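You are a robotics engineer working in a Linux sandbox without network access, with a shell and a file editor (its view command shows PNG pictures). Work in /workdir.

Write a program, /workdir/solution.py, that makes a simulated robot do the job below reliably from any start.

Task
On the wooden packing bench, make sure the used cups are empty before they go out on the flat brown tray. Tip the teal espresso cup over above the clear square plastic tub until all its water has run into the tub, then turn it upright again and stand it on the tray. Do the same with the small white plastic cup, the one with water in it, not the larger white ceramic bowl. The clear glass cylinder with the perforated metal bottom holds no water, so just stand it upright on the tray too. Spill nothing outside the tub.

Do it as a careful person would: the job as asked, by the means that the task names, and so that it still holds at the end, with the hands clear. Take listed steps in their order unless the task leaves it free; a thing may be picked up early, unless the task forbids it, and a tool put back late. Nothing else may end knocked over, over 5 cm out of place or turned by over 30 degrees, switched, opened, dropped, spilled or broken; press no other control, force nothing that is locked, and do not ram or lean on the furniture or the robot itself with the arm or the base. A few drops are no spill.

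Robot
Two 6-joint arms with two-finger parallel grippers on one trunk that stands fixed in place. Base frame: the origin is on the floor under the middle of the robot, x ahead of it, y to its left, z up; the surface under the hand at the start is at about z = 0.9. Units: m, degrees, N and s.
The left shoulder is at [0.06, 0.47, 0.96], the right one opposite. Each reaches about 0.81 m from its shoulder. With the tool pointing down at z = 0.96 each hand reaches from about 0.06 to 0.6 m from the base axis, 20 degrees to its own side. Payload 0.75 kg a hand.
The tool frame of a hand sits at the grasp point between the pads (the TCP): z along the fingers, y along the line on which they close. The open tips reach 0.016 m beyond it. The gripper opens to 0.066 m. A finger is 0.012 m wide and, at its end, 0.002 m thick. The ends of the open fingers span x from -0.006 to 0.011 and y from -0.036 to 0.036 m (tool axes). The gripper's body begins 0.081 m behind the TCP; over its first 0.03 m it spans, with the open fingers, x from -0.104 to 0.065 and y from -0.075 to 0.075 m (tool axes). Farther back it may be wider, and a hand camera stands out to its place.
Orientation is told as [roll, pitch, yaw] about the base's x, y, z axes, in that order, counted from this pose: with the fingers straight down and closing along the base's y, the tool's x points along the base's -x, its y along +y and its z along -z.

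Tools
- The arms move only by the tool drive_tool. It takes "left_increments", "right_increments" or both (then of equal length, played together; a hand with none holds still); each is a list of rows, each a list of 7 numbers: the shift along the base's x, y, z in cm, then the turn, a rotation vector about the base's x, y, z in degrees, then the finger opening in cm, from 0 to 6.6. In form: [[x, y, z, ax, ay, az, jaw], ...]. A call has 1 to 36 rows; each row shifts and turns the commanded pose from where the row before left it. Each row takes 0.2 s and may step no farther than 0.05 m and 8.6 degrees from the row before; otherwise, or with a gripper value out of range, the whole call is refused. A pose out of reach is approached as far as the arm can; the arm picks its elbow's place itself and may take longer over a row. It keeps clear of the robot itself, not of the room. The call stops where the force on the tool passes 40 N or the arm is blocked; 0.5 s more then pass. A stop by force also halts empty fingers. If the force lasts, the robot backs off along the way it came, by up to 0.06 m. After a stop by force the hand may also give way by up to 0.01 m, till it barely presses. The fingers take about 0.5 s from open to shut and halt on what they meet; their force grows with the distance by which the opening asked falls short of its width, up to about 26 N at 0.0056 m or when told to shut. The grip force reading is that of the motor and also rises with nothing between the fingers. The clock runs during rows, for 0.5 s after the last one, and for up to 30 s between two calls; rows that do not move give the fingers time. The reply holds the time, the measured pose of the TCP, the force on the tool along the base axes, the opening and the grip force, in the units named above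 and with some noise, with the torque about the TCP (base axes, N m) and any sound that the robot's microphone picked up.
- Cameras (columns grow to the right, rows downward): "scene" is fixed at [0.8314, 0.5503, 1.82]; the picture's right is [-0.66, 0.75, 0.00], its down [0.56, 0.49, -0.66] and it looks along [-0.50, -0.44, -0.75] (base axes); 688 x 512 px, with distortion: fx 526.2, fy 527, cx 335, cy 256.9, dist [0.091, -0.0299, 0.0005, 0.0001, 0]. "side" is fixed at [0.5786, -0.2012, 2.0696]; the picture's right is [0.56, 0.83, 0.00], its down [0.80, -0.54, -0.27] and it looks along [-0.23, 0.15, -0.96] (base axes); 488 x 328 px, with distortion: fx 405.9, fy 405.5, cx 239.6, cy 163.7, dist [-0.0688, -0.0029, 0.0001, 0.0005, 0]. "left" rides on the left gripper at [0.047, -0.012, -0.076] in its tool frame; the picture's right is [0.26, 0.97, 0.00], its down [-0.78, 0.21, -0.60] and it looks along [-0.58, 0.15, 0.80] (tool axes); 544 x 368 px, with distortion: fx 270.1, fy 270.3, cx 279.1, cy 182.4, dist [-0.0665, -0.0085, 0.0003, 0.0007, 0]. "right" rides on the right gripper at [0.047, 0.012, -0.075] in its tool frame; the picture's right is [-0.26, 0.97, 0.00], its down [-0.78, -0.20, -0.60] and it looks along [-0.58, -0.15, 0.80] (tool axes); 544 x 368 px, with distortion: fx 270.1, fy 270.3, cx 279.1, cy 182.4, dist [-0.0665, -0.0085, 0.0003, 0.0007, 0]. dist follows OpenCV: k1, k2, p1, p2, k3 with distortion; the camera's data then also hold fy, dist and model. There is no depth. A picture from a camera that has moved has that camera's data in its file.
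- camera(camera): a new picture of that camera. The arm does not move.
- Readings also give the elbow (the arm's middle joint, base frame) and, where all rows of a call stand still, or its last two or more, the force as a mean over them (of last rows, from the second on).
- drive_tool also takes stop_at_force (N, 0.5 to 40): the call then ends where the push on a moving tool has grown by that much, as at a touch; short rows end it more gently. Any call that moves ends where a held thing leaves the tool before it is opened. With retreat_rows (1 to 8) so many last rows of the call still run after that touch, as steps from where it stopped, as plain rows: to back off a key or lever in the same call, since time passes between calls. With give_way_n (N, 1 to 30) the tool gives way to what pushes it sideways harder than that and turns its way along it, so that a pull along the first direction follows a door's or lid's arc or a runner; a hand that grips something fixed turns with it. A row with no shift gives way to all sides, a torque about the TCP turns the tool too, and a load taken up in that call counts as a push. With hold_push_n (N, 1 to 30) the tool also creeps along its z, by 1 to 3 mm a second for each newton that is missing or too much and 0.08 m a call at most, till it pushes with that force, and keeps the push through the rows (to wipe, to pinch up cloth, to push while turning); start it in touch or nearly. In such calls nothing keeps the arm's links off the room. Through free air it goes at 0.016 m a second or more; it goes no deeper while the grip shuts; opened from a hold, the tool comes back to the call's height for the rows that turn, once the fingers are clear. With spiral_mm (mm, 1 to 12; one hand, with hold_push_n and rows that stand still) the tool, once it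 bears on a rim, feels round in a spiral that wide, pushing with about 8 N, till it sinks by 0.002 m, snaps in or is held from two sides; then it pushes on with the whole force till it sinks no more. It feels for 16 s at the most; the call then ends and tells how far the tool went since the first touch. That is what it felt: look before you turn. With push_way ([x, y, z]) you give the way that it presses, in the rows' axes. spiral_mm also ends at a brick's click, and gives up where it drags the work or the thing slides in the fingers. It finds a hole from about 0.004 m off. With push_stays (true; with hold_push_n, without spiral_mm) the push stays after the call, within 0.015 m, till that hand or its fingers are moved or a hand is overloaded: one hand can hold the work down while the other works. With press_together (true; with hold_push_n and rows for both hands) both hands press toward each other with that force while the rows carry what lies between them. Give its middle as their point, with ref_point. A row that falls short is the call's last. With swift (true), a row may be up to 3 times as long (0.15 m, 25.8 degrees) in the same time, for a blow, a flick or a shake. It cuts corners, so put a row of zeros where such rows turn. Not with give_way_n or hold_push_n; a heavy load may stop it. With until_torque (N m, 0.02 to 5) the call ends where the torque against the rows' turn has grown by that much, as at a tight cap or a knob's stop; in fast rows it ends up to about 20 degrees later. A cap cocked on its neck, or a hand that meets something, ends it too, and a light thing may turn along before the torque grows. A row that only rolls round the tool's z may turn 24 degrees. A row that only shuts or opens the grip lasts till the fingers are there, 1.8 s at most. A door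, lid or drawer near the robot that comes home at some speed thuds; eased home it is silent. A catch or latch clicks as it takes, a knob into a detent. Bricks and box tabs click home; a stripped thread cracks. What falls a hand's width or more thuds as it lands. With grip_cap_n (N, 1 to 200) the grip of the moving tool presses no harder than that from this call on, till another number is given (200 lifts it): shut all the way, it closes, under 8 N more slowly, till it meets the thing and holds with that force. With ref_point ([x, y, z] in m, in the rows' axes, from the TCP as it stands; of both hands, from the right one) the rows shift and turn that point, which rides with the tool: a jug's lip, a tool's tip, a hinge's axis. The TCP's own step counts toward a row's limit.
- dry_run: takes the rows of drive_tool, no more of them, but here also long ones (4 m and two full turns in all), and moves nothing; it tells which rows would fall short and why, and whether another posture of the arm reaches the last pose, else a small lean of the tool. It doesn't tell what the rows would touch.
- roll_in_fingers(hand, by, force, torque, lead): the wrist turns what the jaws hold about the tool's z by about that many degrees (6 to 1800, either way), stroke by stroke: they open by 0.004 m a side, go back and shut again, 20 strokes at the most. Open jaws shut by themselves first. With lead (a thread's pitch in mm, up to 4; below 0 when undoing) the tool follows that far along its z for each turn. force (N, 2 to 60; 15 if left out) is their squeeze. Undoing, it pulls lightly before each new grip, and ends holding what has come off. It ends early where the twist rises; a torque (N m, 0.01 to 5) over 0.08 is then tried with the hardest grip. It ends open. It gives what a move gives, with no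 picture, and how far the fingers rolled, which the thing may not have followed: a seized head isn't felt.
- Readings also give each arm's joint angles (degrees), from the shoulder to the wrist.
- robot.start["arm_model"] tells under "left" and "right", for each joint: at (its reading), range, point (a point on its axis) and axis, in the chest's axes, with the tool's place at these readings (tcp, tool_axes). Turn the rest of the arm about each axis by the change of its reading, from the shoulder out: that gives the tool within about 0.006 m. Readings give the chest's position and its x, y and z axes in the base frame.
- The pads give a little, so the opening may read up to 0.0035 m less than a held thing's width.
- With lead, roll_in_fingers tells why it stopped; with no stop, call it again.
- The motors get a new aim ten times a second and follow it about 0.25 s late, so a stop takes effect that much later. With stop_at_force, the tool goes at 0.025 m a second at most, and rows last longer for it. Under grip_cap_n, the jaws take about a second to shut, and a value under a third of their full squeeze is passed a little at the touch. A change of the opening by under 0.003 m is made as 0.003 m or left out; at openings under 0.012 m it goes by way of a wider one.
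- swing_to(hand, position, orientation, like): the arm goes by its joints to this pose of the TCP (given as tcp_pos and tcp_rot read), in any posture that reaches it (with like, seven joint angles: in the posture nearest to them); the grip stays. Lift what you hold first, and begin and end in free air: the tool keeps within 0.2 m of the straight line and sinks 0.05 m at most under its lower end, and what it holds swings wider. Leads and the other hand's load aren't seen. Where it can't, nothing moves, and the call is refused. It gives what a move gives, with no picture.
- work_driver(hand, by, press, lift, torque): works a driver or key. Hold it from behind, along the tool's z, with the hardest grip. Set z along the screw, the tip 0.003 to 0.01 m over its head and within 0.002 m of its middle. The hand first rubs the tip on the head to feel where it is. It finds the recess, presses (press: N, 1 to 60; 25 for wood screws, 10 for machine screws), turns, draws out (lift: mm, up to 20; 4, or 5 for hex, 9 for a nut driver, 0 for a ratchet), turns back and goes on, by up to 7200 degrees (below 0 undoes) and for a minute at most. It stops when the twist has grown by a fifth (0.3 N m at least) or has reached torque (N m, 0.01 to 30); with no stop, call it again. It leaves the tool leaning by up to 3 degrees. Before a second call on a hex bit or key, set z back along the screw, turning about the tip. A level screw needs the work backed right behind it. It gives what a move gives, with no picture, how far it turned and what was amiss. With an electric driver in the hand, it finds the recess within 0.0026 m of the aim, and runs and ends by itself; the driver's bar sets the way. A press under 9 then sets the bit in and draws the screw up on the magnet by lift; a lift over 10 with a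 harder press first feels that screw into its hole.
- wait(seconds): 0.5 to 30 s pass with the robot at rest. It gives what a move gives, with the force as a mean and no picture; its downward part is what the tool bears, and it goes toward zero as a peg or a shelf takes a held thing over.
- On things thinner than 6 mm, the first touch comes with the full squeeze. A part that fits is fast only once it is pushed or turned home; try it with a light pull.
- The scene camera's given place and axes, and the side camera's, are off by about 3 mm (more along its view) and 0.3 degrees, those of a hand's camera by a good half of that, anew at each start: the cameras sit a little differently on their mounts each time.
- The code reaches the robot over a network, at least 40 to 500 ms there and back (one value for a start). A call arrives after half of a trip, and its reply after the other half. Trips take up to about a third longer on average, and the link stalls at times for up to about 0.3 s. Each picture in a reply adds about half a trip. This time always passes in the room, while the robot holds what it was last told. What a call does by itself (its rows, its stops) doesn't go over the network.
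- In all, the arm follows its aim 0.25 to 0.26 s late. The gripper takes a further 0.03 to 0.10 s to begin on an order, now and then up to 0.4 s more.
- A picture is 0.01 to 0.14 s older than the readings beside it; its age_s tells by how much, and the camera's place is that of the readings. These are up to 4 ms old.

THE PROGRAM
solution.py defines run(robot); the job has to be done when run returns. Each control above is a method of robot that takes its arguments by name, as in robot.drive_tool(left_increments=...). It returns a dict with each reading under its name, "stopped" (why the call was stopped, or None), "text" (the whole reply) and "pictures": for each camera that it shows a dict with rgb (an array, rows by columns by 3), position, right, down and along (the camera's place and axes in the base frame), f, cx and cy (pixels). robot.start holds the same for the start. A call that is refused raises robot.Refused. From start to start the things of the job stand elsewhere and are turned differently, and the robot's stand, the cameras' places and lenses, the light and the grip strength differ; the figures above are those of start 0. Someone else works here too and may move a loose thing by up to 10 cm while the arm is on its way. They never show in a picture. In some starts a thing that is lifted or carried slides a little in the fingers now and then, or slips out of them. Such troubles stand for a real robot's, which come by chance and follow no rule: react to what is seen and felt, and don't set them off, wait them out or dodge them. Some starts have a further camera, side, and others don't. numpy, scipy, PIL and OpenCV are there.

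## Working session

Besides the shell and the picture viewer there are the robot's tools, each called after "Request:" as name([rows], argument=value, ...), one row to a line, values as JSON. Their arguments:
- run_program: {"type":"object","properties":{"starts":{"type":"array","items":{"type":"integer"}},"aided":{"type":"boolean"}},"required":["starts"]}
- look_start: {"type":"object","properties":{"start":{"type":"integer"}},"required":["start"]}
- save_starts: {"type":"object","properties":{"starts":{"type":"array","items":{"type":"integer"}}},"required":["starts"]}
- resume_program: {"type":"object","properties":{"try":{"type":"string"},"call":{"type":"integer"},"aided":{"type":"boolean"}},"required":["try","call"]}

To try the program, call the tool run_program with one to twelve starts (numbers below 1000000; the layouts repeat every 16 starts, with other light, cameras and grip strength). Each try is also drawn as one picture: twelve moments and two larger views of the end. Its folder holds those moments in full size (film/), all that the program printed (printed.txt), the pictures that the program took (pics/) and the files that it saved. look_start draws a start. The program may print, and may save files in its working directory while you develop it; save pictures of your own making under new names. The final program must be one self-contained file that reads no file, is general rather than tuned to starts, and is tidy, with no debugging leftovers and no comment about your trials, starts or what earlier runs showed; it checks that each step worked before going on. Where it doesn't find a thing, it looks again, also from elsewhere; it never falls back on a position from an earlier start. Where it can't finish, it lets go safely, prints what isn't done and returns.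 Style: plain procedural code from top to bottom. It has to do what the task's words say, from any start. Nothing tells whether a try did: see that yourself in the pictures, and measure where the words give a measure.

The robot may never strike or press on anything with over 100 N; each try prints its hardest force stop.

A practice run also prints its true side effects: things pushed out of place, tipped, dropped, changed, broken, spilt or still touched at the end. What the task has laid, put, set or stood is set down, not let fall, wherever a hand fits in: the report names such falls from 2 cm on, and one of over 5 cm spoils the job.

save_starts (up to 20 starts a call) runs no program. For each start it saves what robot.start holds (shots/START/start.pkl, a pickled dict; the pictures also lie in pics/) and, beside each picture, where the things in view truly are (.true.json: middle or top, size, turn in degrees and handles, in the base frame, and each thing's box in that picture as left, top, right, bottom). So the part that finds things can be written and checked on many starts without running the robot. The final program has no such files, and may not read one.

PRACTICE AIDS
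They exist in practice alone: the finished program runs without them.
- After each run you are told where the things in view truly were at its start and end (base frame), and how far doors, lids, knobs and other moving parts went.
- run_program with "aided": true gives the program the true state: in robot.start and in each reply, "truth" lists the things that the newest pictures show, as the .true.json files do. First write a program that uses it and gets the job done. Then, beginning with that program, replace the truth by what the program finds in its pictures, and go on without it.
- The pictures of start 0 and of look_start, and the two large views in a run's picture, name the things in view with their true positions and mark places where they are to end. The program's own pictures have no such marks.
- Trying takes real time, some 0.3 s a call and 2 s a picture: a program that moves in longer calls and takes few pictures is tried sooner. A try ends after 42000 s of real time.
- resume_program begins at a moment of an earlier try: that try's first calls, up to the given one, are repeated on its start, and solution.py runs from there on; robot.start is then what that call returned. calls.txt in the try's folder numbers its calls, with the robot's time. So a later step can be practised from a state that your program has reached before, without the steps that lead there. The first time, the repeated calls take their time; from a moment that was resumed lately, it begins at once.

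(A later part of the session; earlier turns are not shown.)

View /workdir/dev/m2.png

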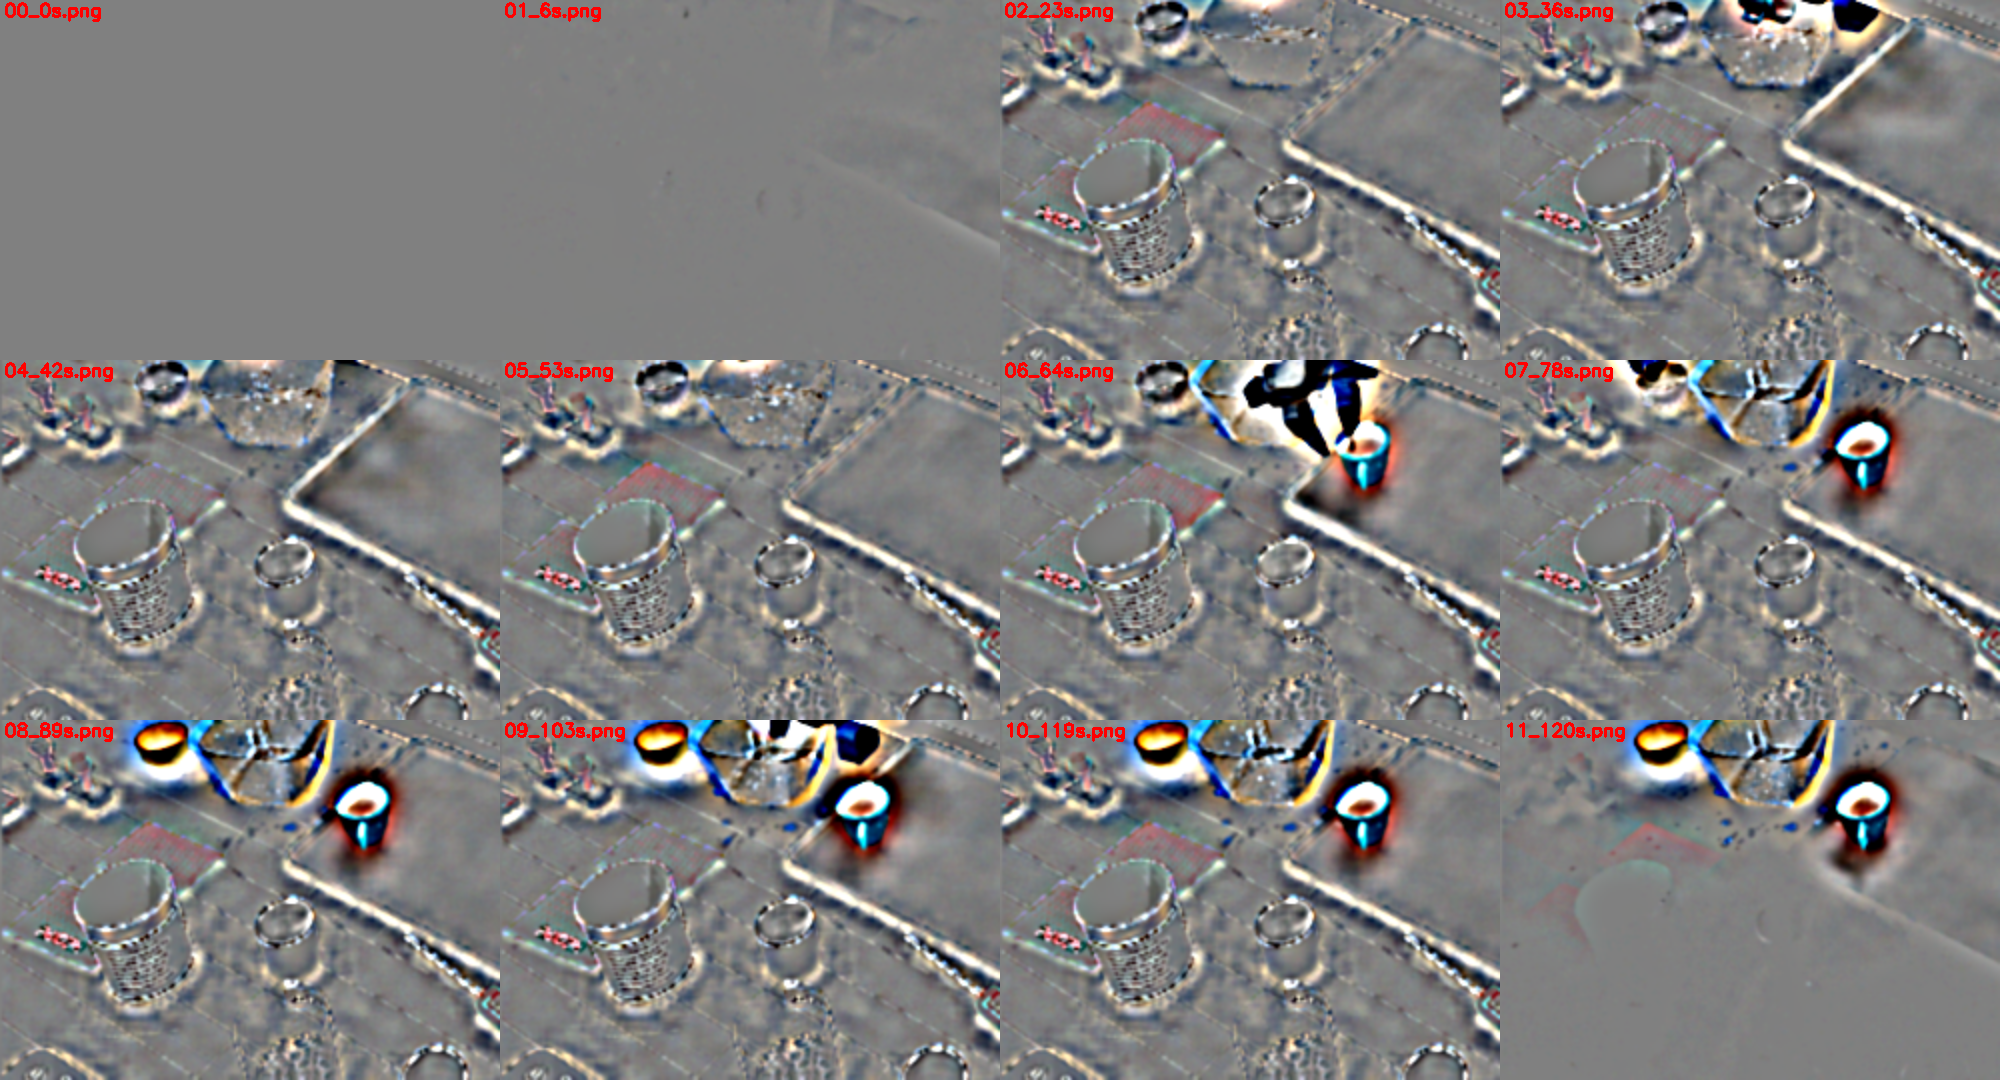

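View /workdir/dev/m1.png

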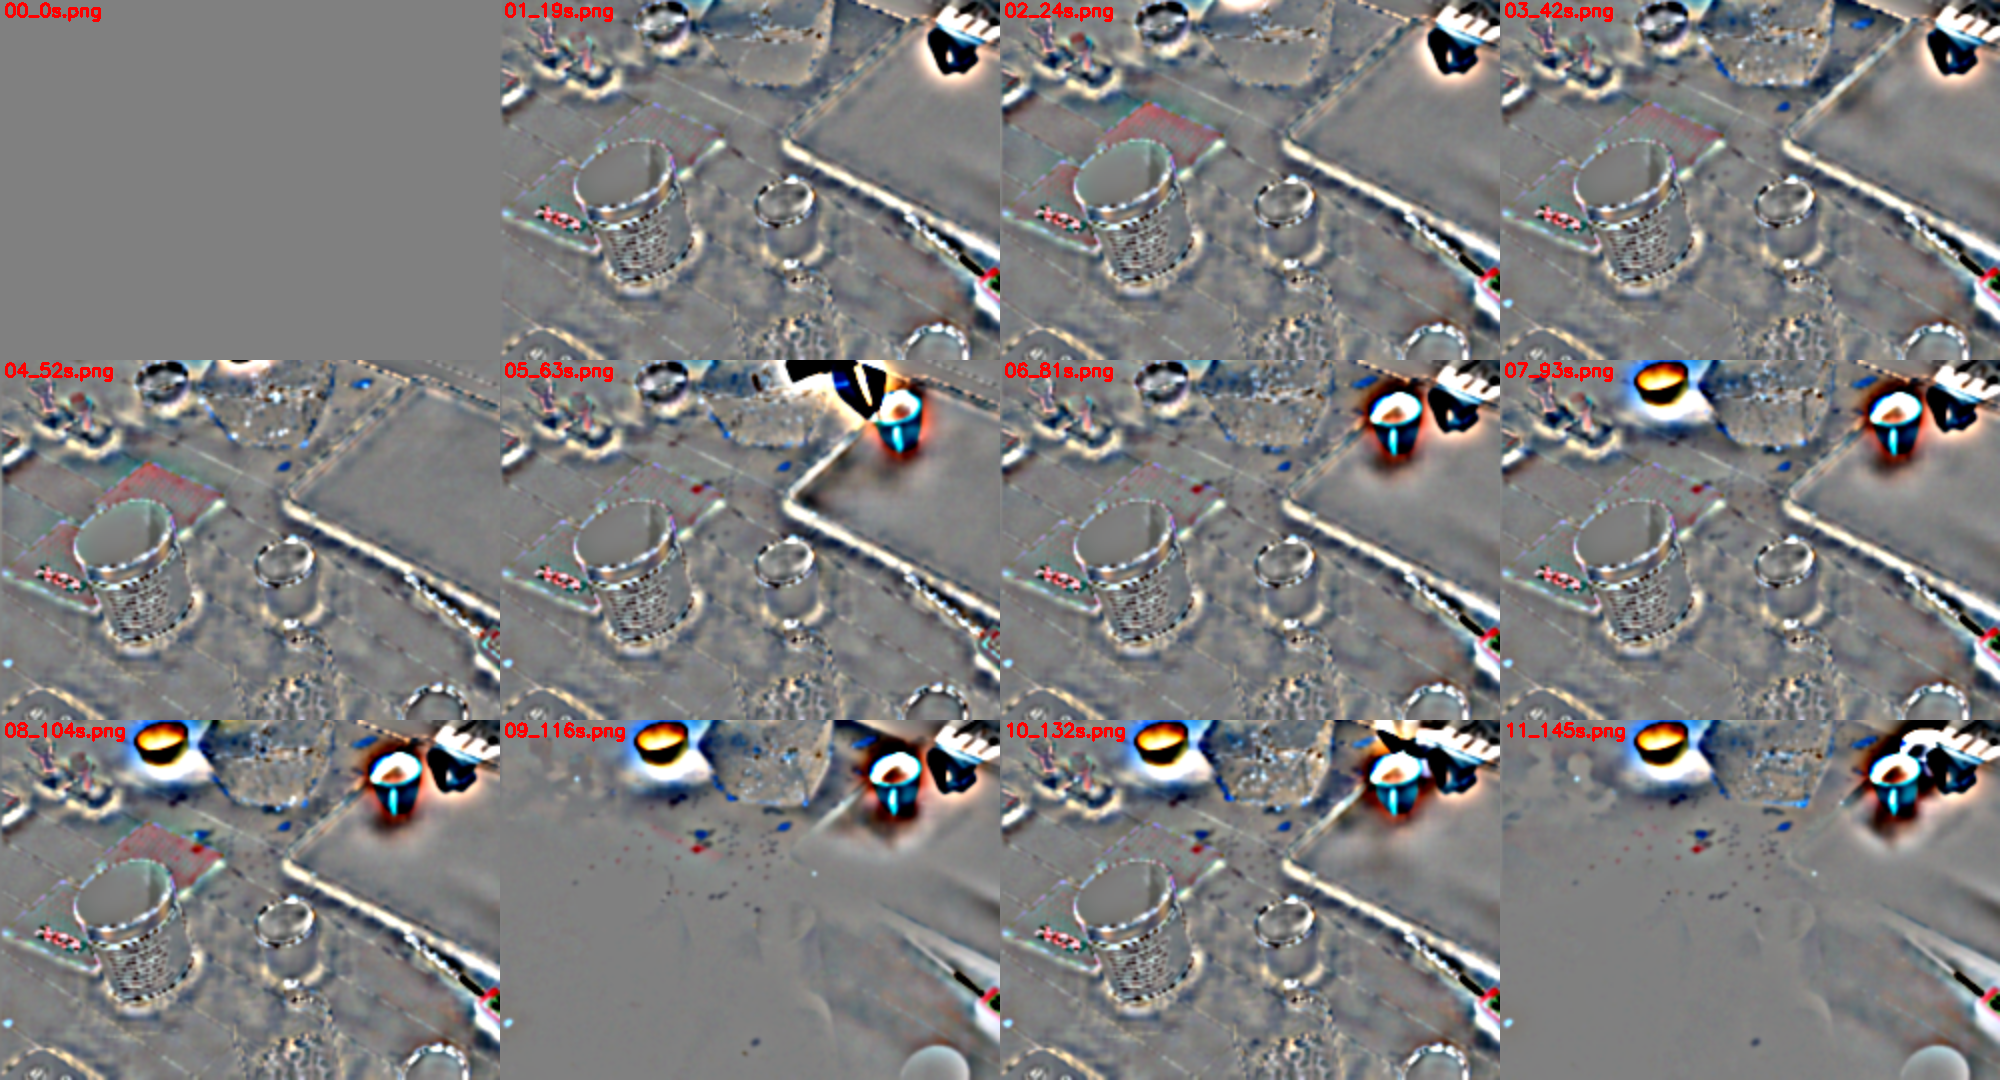

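```bash
cd /workdir; ls -la . dev runs; cat dev/base.py; cat dev/e3.py
```

```text
.:
total 36
drwxr-xr-x  7 agent agent 4096 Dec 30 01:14 .
drwxr-xr-x 22 root  root  4096 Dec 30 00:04 ..
drwxr-xr-x  2 agent agent 4096 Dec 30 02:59 dev
drwxr-xr-x  2 agent agent 4096 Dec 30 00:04 pics
drwxr-xr-x  6 agent agent 4096 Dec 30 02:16 runs
drwxr-xr-x 38 agent agent 4096 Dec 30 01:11 shots
-rw-r--r--  1 agent agent 4904 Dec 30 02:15 solution.py
drwxr-xr-x  3 agent agent 4096 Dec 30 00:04 start0

dev:
total 18176
drwxr-xr-x 2 agent agent    4096 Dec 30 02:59 .
drwxr-xr-x 7 agent agent    4096 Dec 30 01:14 ..
-rw-r--r-- 1 agent agent    2279 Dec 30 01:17 base.py
-rw-r--r-- 1 agent agent 1804295 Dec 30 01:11 c.png
-rw-r--r-- 1 agent agent 1547183 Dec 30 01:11 c1.png
-rw-r--r-- 1 agent agent 1447636 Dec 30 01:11 c2.png
-rw-r--r-- 1 agent agent 1594093 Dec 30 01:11 c3.png
-rw-r--r-- 1 agent agent 1804295 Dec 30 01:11 c4.png
-rw-r--r-- 1 agent agent     815 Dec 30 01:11 crops.py
-rw-r--r-- 1 agent agent    1170 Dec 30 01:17 e1.py
-rw-r--r-- 1 agent agent    2650 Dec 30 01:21 e2.py
-rw-r--r-- 1 agent agent    2625 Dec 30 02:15 e3.py
-rw-r--r-- 1 agent agent     487 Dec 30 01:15 hc.py
-rw-r--r-- 1 agent agent     806 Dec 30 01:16 lib0.py
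-rw-r--r-- 1 agent agent 3089548 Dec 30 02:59 m1.png
-rw-r--r-- 1 agent agent 2986741 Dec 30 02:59 m2.png
-rw-r--r-- 1 agent agent 4251654 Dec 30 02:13 m3.png
-rw-r--r-- 1 agent agent     612 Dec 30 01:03 mont.py
-rw-r--r-- 1 agent agent     703 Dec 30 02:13 sn.py
-rw-r--r-- 1 agent agent     915 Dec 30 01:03 summ.py
-rw-r--r-- 1 agent agent     360 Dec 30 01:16 t1.py
-rw-r--r-- 1 agent agent     834 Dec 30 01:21 t2.py
-rw-r--r-- 1 agent agent     323 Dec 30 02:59 t3.py
-rw-r--r-- 1 agent agent     552 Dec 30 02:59 t4.py

runs:
total 24
drwxr-xr-x 6 agent agent 4096 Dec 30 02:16 .
drwxr-xr-x 7 agent agent 4096 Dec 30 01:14 ..
drwxr-xr-x 4 agent agent 4096 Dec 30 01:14 003_start0
drwxr-xr-x 4 agent agent 4096 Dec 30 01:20 004_start2
drwxr-xr-x 4 agent agent 4096 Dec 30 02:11 005_start2
drwxr-xr-x 4 agent agent 4096 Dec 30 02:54 006_start2
import numpy as np, pickle, json
from scipy.spatial.transform import Rotation as Ro
np.set_printoptions(precision=4,suppress=True,linewidth=200)
D=np.diag([-1,1,-1.])
S={}
def rot(ax,deg):
    ax=np.asarray(ax,float); return Ro.from_rotvec(ax/np.linalg.norm(ax)*np.radians(deg)).as_matrix()
X,Y,Z=np.eye(3)
def init(robot):
    S['robot']=robot; S['r']=robot.start; S['jaw']={h:robot.start[h+'_finger_gap']*100 for h in('left','right')}; S['n']=0
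def pose(h):
    r=S['r']; return np.array(r[h+'_tcp_pos']),Ro.from_euler('xyz',r[h+'_tcp_rot'],degrees=True).as_matrix()@D
def show(tag,h):
    r=S['r']; print(tag,r['time_s'],r[h+'_tcp_pos'],r[h+'_tcp_rot'],'F',r[h+'_contact_force'],'gap',r[h+'_finger_gap'],r[h+'_gripper_force'],r[h+'_joint angles'],r['stopped'],[l for l in r['text'].split('\n') if not l.startswith(('left','right','time','chest','truth'))])
def follow(h,poses,jaw=None,**kw):
    if jaw is not None: S['jaw'][h]=jaw
    p,R=pose(h); rows=[]
    for q,Q in poses:
        rows.append([*((q-p)*100),*Ro.from_matrix(Q@R.T).as_rotvec(degrees=True),S['jaw'][h]]); p,R=q,Q
    rows=[[float(x) for x in r] for r in rows]
    for i in range(0,len(rows),36):
        S['r']=S['robot'].drive_tool(**{h+'_increments':rows[i:i+36]},**kw)
        if S['r']['stopped']: break
    return S['r']
def move(h,q,Q=None,jaw=None,v=0.025,w=5,**kw):
    p,R=pose(h); Q=R if Q is None else Q; q=np.array(q,float)
    rv=Ro.from_matrix(Q@R.T).as_rotvec()
    n=int(max(np.linalg.norm(q-p)/v,np.degrees(np.linalg.norm(rv))/w)*1.5)+2
    t=np.arange(1,n+1)/n; t=t*t*(3-2*t)
    return follow(h,[(p+(q-p)*s,Ro.from_rotvec(rv*s).as_matrix()@R) for s in t],jaw,**kw)
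def grip(h,jaw,**kw):
    return follow(h,[pose(h)]*3,jaw,**kw)
def snap(cam,tag=''):
    r=S['robot'].camera(camera=cam); S['n']+=1
    rec=dict(cam=cam,tag=tag,pic=r['pictures'][cam],truth=r.get('truth'),r={k:v for k,v in S['r'].items() if k not in('pictures','truth')})
    pickle.dump(rec,open(f"snap_{S['n']:02d}_{cam}_{tag}.pkl",'wb'))
    return r
def truth(name,r=None):
    r=r or S['robot'].start
    t=r['truth']; t=t['things'] if isinstance(t,dict) and 'things' in t else t
    for x in t:
        if x['name']==name: return x
def toolR(head,theta=0,lean=0):
    return rot(Z,head)@rot(X,lean)@rot(Y,-theta)@D
def run(robot):
    init(robot)
    t=truth('espresso cup'); c=np.array(t['centre'])-0.0135*rot(Z,t['yaw'])@X; c[2]=0.956
    w=np.array(truth('powder measure')['centre']); w[2]=0.945
    tub=np.array(truth('food tub')['centre']); tub[2]=0.995
    tray=np.array(truth('serving tray')['centre']); tray[2]=0.904
    move('left',[tub[0]-0.14,tub[1]+0.33,1.12],toolR(-65,25),jaw=6.6); show('obs','left')
    snap('left','before');snap('scene','before')
    for nm,o,rad,lean,hgt,spot in (('esp',c,0.028,8,0.056,[.05,-.12,0]),('white',w,0.031,0,0.045,[-.05,-.12,0])):
        th=20; sg=1
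        R=toolR(0,th,sg*lean)   # cup on +y side
        g=o+[0,-sg*rad,-0.002]
        move('right',g-0.08*R[:,2],R,jaw=3)
        move('right',g,R,v=0.01); move('right',g,R)
        grip('right',0); show('shut','right')
        p0,R0=pose('right'); rimT=R0.T@(o-p0); CT=R0.T   # cup frame in tool
        move('right',g+[0,0,0.13],R,v=0.015)
        head=15; n=rot(Z,113)@X
        def at(phi,lipz,out):
            C=rot(Z,head)@rot(X,-sg*phi)
            lip=tub+[0,0,lipz]+n*out
            Rt=C@CT.T
            return lip-C@(Y*sg*0.03)-Rt@rimT,Rt
        OUT=0.03; LOW=-0.02
        move('right',*at(0,0.075,OUT),v=0.015,w=3); show('over','right')
        move('right',*at(0,0.075,OUT))
        follow('right',[at(f,np.interp(f,[0,10,40],[0.075,0.06,LOW]),OUT) for f in np.arange(2,40.1,2)]); move('right',*at(40,LOW,OUT))
        show('low','right'); snap('left',nm+'40'); snap('right',nm+'40')
        follow('right',[at(f,LOW,OUT) for f in np.arange(41.5,92.1,1.5)])
        show('90','right'); snap('left',nm+'90'); snap('right',nm+'90'); snap('scene',nm+'90')
        S['r']=robot.wait(seconds=2)
        move('right',*at(92,0.05,OUT),v=0.01)
        follow('right',[at(f,np.interp(f,[92,115],[0.05,0.07]),np.interp(f,[92,115],[OUT,0])) for f in np.arange(94,116.1,2)])
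        S['r']=robot.wait(seconds=2); snap('right',nm+'end'); snap('left',nm+'end')
        follow('right',[at(f,0.075,0.0) for f in np.arange(110,-.1,-5)]); show('back','right'); snap('right',nm+'back')
        s=tray+spot+[0,0,hgt]; al=np.degrees(np.arctan2(s[1]+.47,s[0]-.06)); Rt=rot(Z,al)@CT.T
        q=s-Rt@rimT
        snap('left',nm+'after');snap('scene',nm+'after')
        if nm=='white': break
        move('right',q+[0,0,0.11],Rt); move('right',q+[0,0,0.02],Rt); show('above','right')
        move('right',q+[0,0,-0.01],Rt,v=0.003,stop_at_force=5); show('down','right')
        grip('right',3); show('open','right')
        move('right',q-0.05*Rt[:,2],Rt); move('right',q+[0,0,0.13]-0.05*Rt[:,2],Rt)
        move('right',[0.4,-0.45,1.1],toolR(0))
```

```bash
cd /workdir; cat dev/lib0.py; cat dev/summ.py; cat dev/sn.py; cat dev/t4.py; cat dev/crops.py; cat dev/mont.py; ls shots/0 shots/0/pics; cat shots/0/pics/*scene.true.json | head -c 5000
```

```text
import numpy as np, json, pickle
from scipy.spatial.transform import Rotation as Ro
from scipy.optimize import least_squares
np.set_printoptions(precision=4,suppress=True,linewidth=200)
D=np.diag([-1,1,-1.])
def camR(p): return np.array([p['right'],p['down'],p['along']],float)
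def proj(p,X,R=None,c=None):
    R=camR(p) if R is None else R; c=np.array(p['position']) if c is None else c
    q=(X-c)@R.T; x=q[...,0]/q[...,2]; y=q[...,1]/q[...,2]
    k1,k2,p1,p2,k3=p['dist']; r=x*x+y*y; g=1+r*(k1+r*(k2+r*k3))
    return np.stack([p['f']*(x*g+2*p1*x*y+p2*(r+2*x*x))+p['cx'],p['fy']*(y*g+p1*(r+2*y*y)+2*p2*x*y)+p['cy']],-1)
def corners(t):
    s=np.array([[a,b,c] for a in(-.5,.5) for b in(-.5,.5) for c in(-.5,.5)])*t['size']
    return s@Ro.from_euler('z',t['yaw'],degrees=True).as_matrix().T+t['centre']
import json,glob,pickle,sys
import numpy as np
for s in map(int,sys.argv[1:]):
    d=pickle.load(open(f'shots/{s}/start.pkl','rb'))
    th={}
    for f in glob.glob(f'shots/{s}/pics/*.true.json'):
        for t in json.load(open(f))['things']: th[t['name']]=t
    print('start',s,list(d['pictures']), d['left_tcp_pos'],d['right_tcp_pos'],d['chest position'],d['chest axes'][0])
    for c in ('scene','side'):
        if c in d['pictures']:
            p=d['pictures'][c]; print('   ',c,p['position'],p['along'],p['f'],p['rgb'].shape)
    for n in ['espresso cup','powder measure','grounds cylinder','food tub','serving tray','cupping bowl']:
        t=th.get(n)
        print('   ',n,t and (t['centre'],t['size'],t['yaw'],t['foot_top_z']))
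    print('    others',[ (n,t['centre'][:2]) for n,t in th.items() if n not in ['espresso cup','powder measure','grounds cylinder','food tub','serving tray','cupping bowl']])
import sys,glob,pickle,cv2,numpy as np,re,os
run,pat,cols=sys.argv[1],sys.argv[2],int(sys.argv[3]); flip=len(sys.argv)>4
ims=[]
for f in sorted(glob.glob(run+'/snap_*.pkl')):
    if not re.search(pat,os.path.basename(f)): continue
    d=pickle.load(open(f,'rb')); im=np.ascontiguousarray(d['pic']['rgb'][...,::-1])
    if flip: im=np.ascontiguousarray(im[::-1,::-1])
    cv2.putText(im,os.path.basename(f)[5:-4],(4,16),0,.55,(0,255,0),2); ims.append(im)
H=max(i.shape[0] for i in ims);W=max(i.shape[1] for i in ims)
M=np.zeros(((len(ims)+cols-1)//cols*H,cols*W,3),np.uint8)
for k,i in enumerate(ims): M[k//cols*H:k//cols*H+i.shape[0],k%cols*W:k%cols*W+i.shape[1]]=i
cv2.imwrite('/workdir/dev/m1.png',M)
import cv2,numpy as np,glob,sys
fs=sorted(glob.glob(sys.argv[1]+'/film/*.png'))
ims=[cv2.imread(f) for f in fs]; print(ims[0].shape)
ref=cv2.GaussianBlur(ims[0].astype(np.float32),(0,0),.7)
t=[]
for f,i in zip(fs,ims):
    d=cv2.GaussianBlur(i.astype(np.float32),(0,0),.7)-ref
    d=d-cv2.GaussianBlur(d,(0,0),6)
    v=np.clip(128+d*8,0,255).astype(np.uint8)[220:420,50:300]
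    v=cv2.resize(v,None,fx=2,fy=2); cv2.putText(v,f.split('/')[-1],(4,16),0,.6,(0,0,255),2); t.append(v)
cv2.imwrite('m1.png',np.vstack([np.hstack(t[i:i+4]) for i in (0,4,8)]))
import json,sys,cv2,numpy as np
name=sys.argv[1]; cams=sys.argv[2].split(','); starts=list(map(int,sys.argv[3:]))
tiles=[]
for s in starts:
  for cam in cams:
    try: th=json.load(open(f'shots/{s}/pics/000_{cam}.true.json'))['things']
    except: continue
    im=cv2.imread(f'shots/{s}/pics/000_{cam}.png')
    for t in th:
        if t['name']==name and 'box' in t:
            l,tp,r,b=t['box']; c=((l+r)/2,(tp+b)/2); h=max(r-l,b-tp)*0.7
            k=150/h
            M=np.array([[k,0,150-k*c[0]],[0,k,150-k*c[1]]])
            w=cv2.warpAffine(im,M,(300,300),flags=cv2.INTER_CUBIC)
            cv2.putText(w,f'{s}{cam}',(2,14),0,.5,(0,0,0),1)
            tiles.append(w)
while len(tiles)%6: tiles.append(tiles[0]*0)
cv2.imwrite('dev/c.png',np.vstack([np.hstack(tiles[i:i+6]) for i in range(0,len(tiles),6)]))
import sys,cv2,numpy as np
def mont(files,out,cols,w=None):
    ims=[cv2.imread(f) for f in files]
    if w: ims=[cv2.resize(i,(w,int(i.shape[0]*w/i.shape[1])),interpolation=cv2.INTER_AREA if w<i.shape[1] else cv2.INTER_CUBIC) for i in ims]
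    H=max(i.shape[0] for i in ims);W=max(i.shape[1] for i in ims)
    rows=(len(ims)+cols-1)//cols
    M=np.zeros((rows*H,cols*W,3),np.uint8)
    for k,i in enumerate(ims):
        M[k//cols*H:k//cols*H+i.shape[0],k%cols*W:k%cols*W+i.shape[1]]=i
    cv2.imwrite(out,M)
if __name__=='__main__':
    mont(sys.argv[4:],sys.argv[1],int(sys.argv[2]),int(sys.argv[3]) or None)
shots/0:
pics
start.pkl

shots/0/pics:
000_left.json
000_left.png
000_left.true.json
000_right.json
000_right.png
000_right.true.json
000_scene.json
000_scene.png
000_scene.true.json
000_side.json
000_side.png
000_side.true.json
{"time_s": 0.0, "things": [{"name": "espresso cup", "centre": [0.282, -0.254, 0.928], "size": [0.088, 0.061, 0.056], "yaw": 96.0, "tilt": 0, "foot_top_z": [0.9, 0.956], "box": [219, 191, 250, 222]}, {"name": "food tub", "centre": [0.463, -0.11, 0.947], "size": [0.145, 0.145, 0.095], "yaw": 90.0, "tilt": 0, "foot_top_z": [0.9, 0.995], "box": [169, 233, 258, 317]}, {"name": "serving tray", "centre": [0.38, 0.17, 0.908], "size": [0.36, 0.27, 0.016], "yaw": 90.0, "tilt": 0, "foot_top_z": [0.9, 0.916], "box": [236, 257, 452, 443]}, {"name": "powder measure", "centre": [0.402, -0.35, 0.923], "size": [0.064, 0.064, 0.045], "yaw": -29.0, "tilt": 0, "foot_top_z": [0.9, 0.945], "box": [157, 204, 186, 231]}, {"name": "grounds cylinder", "centre": [0.41, 0.53, 0.942], "size": [0.07, 0.07, 0.085], "yaw": 100.0, "tilt": 0, "foot_top_z": [0.9, 0.985], "box": [471, 431, 528, 496]}, {"name": "passed stamp", "centre": [0.55, -0.375, 0.935], "size": [0.054, 0.032, 0.07], "yaw": -90.0, "tilt": 0, "foot_top_z": [0.9, 0.97], "box": [101, 231, 123, 263]}, {"name": "bench brush", "centre": [0.55, 0.52, 0.907], "size": [0.17, 0.032, 0.014], "yaw": -82.0, "tilt": 0, "foot_top_z": [0.9, 0.914], "box": [390, 495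, 426, 518]}, {"name": "probe thermometer", "centre": [0.549, 0.293, 0.909], "size": [0.215, 0.032, 0.018], "yaw": -100.0, "tilt": 0, "foot_top_z": [0.9, 0.918], "box": [296, 394, 380, 495]}, {"name": "decaf stamp", "centre": [0.55, -0.3, 0.935], "size": [0.054, 0.032, 0.07], "yaw": -90.0, "tilt": 0, "foot_top_z": [0.9, 0.97], "box": [120, 247, 147, 280]}, {"name": "cupping bowl", "centre": [0.58, 0.71, 0.931], "size": [0.088, 0.084, 0.061], "yaw": -90.0, "tilt": 0, "foot_top_z": [0.9, 0.961]}, {"name": "ink pad", "centre": [0.67, -0.42, 0.908], "size": [0.11, 0.144, 0.016], "yaw": -90.0, "tilt": 0, "foot_top_z": [0.9, 0.916], "box": [9, 241, 98, 308]}]}
```

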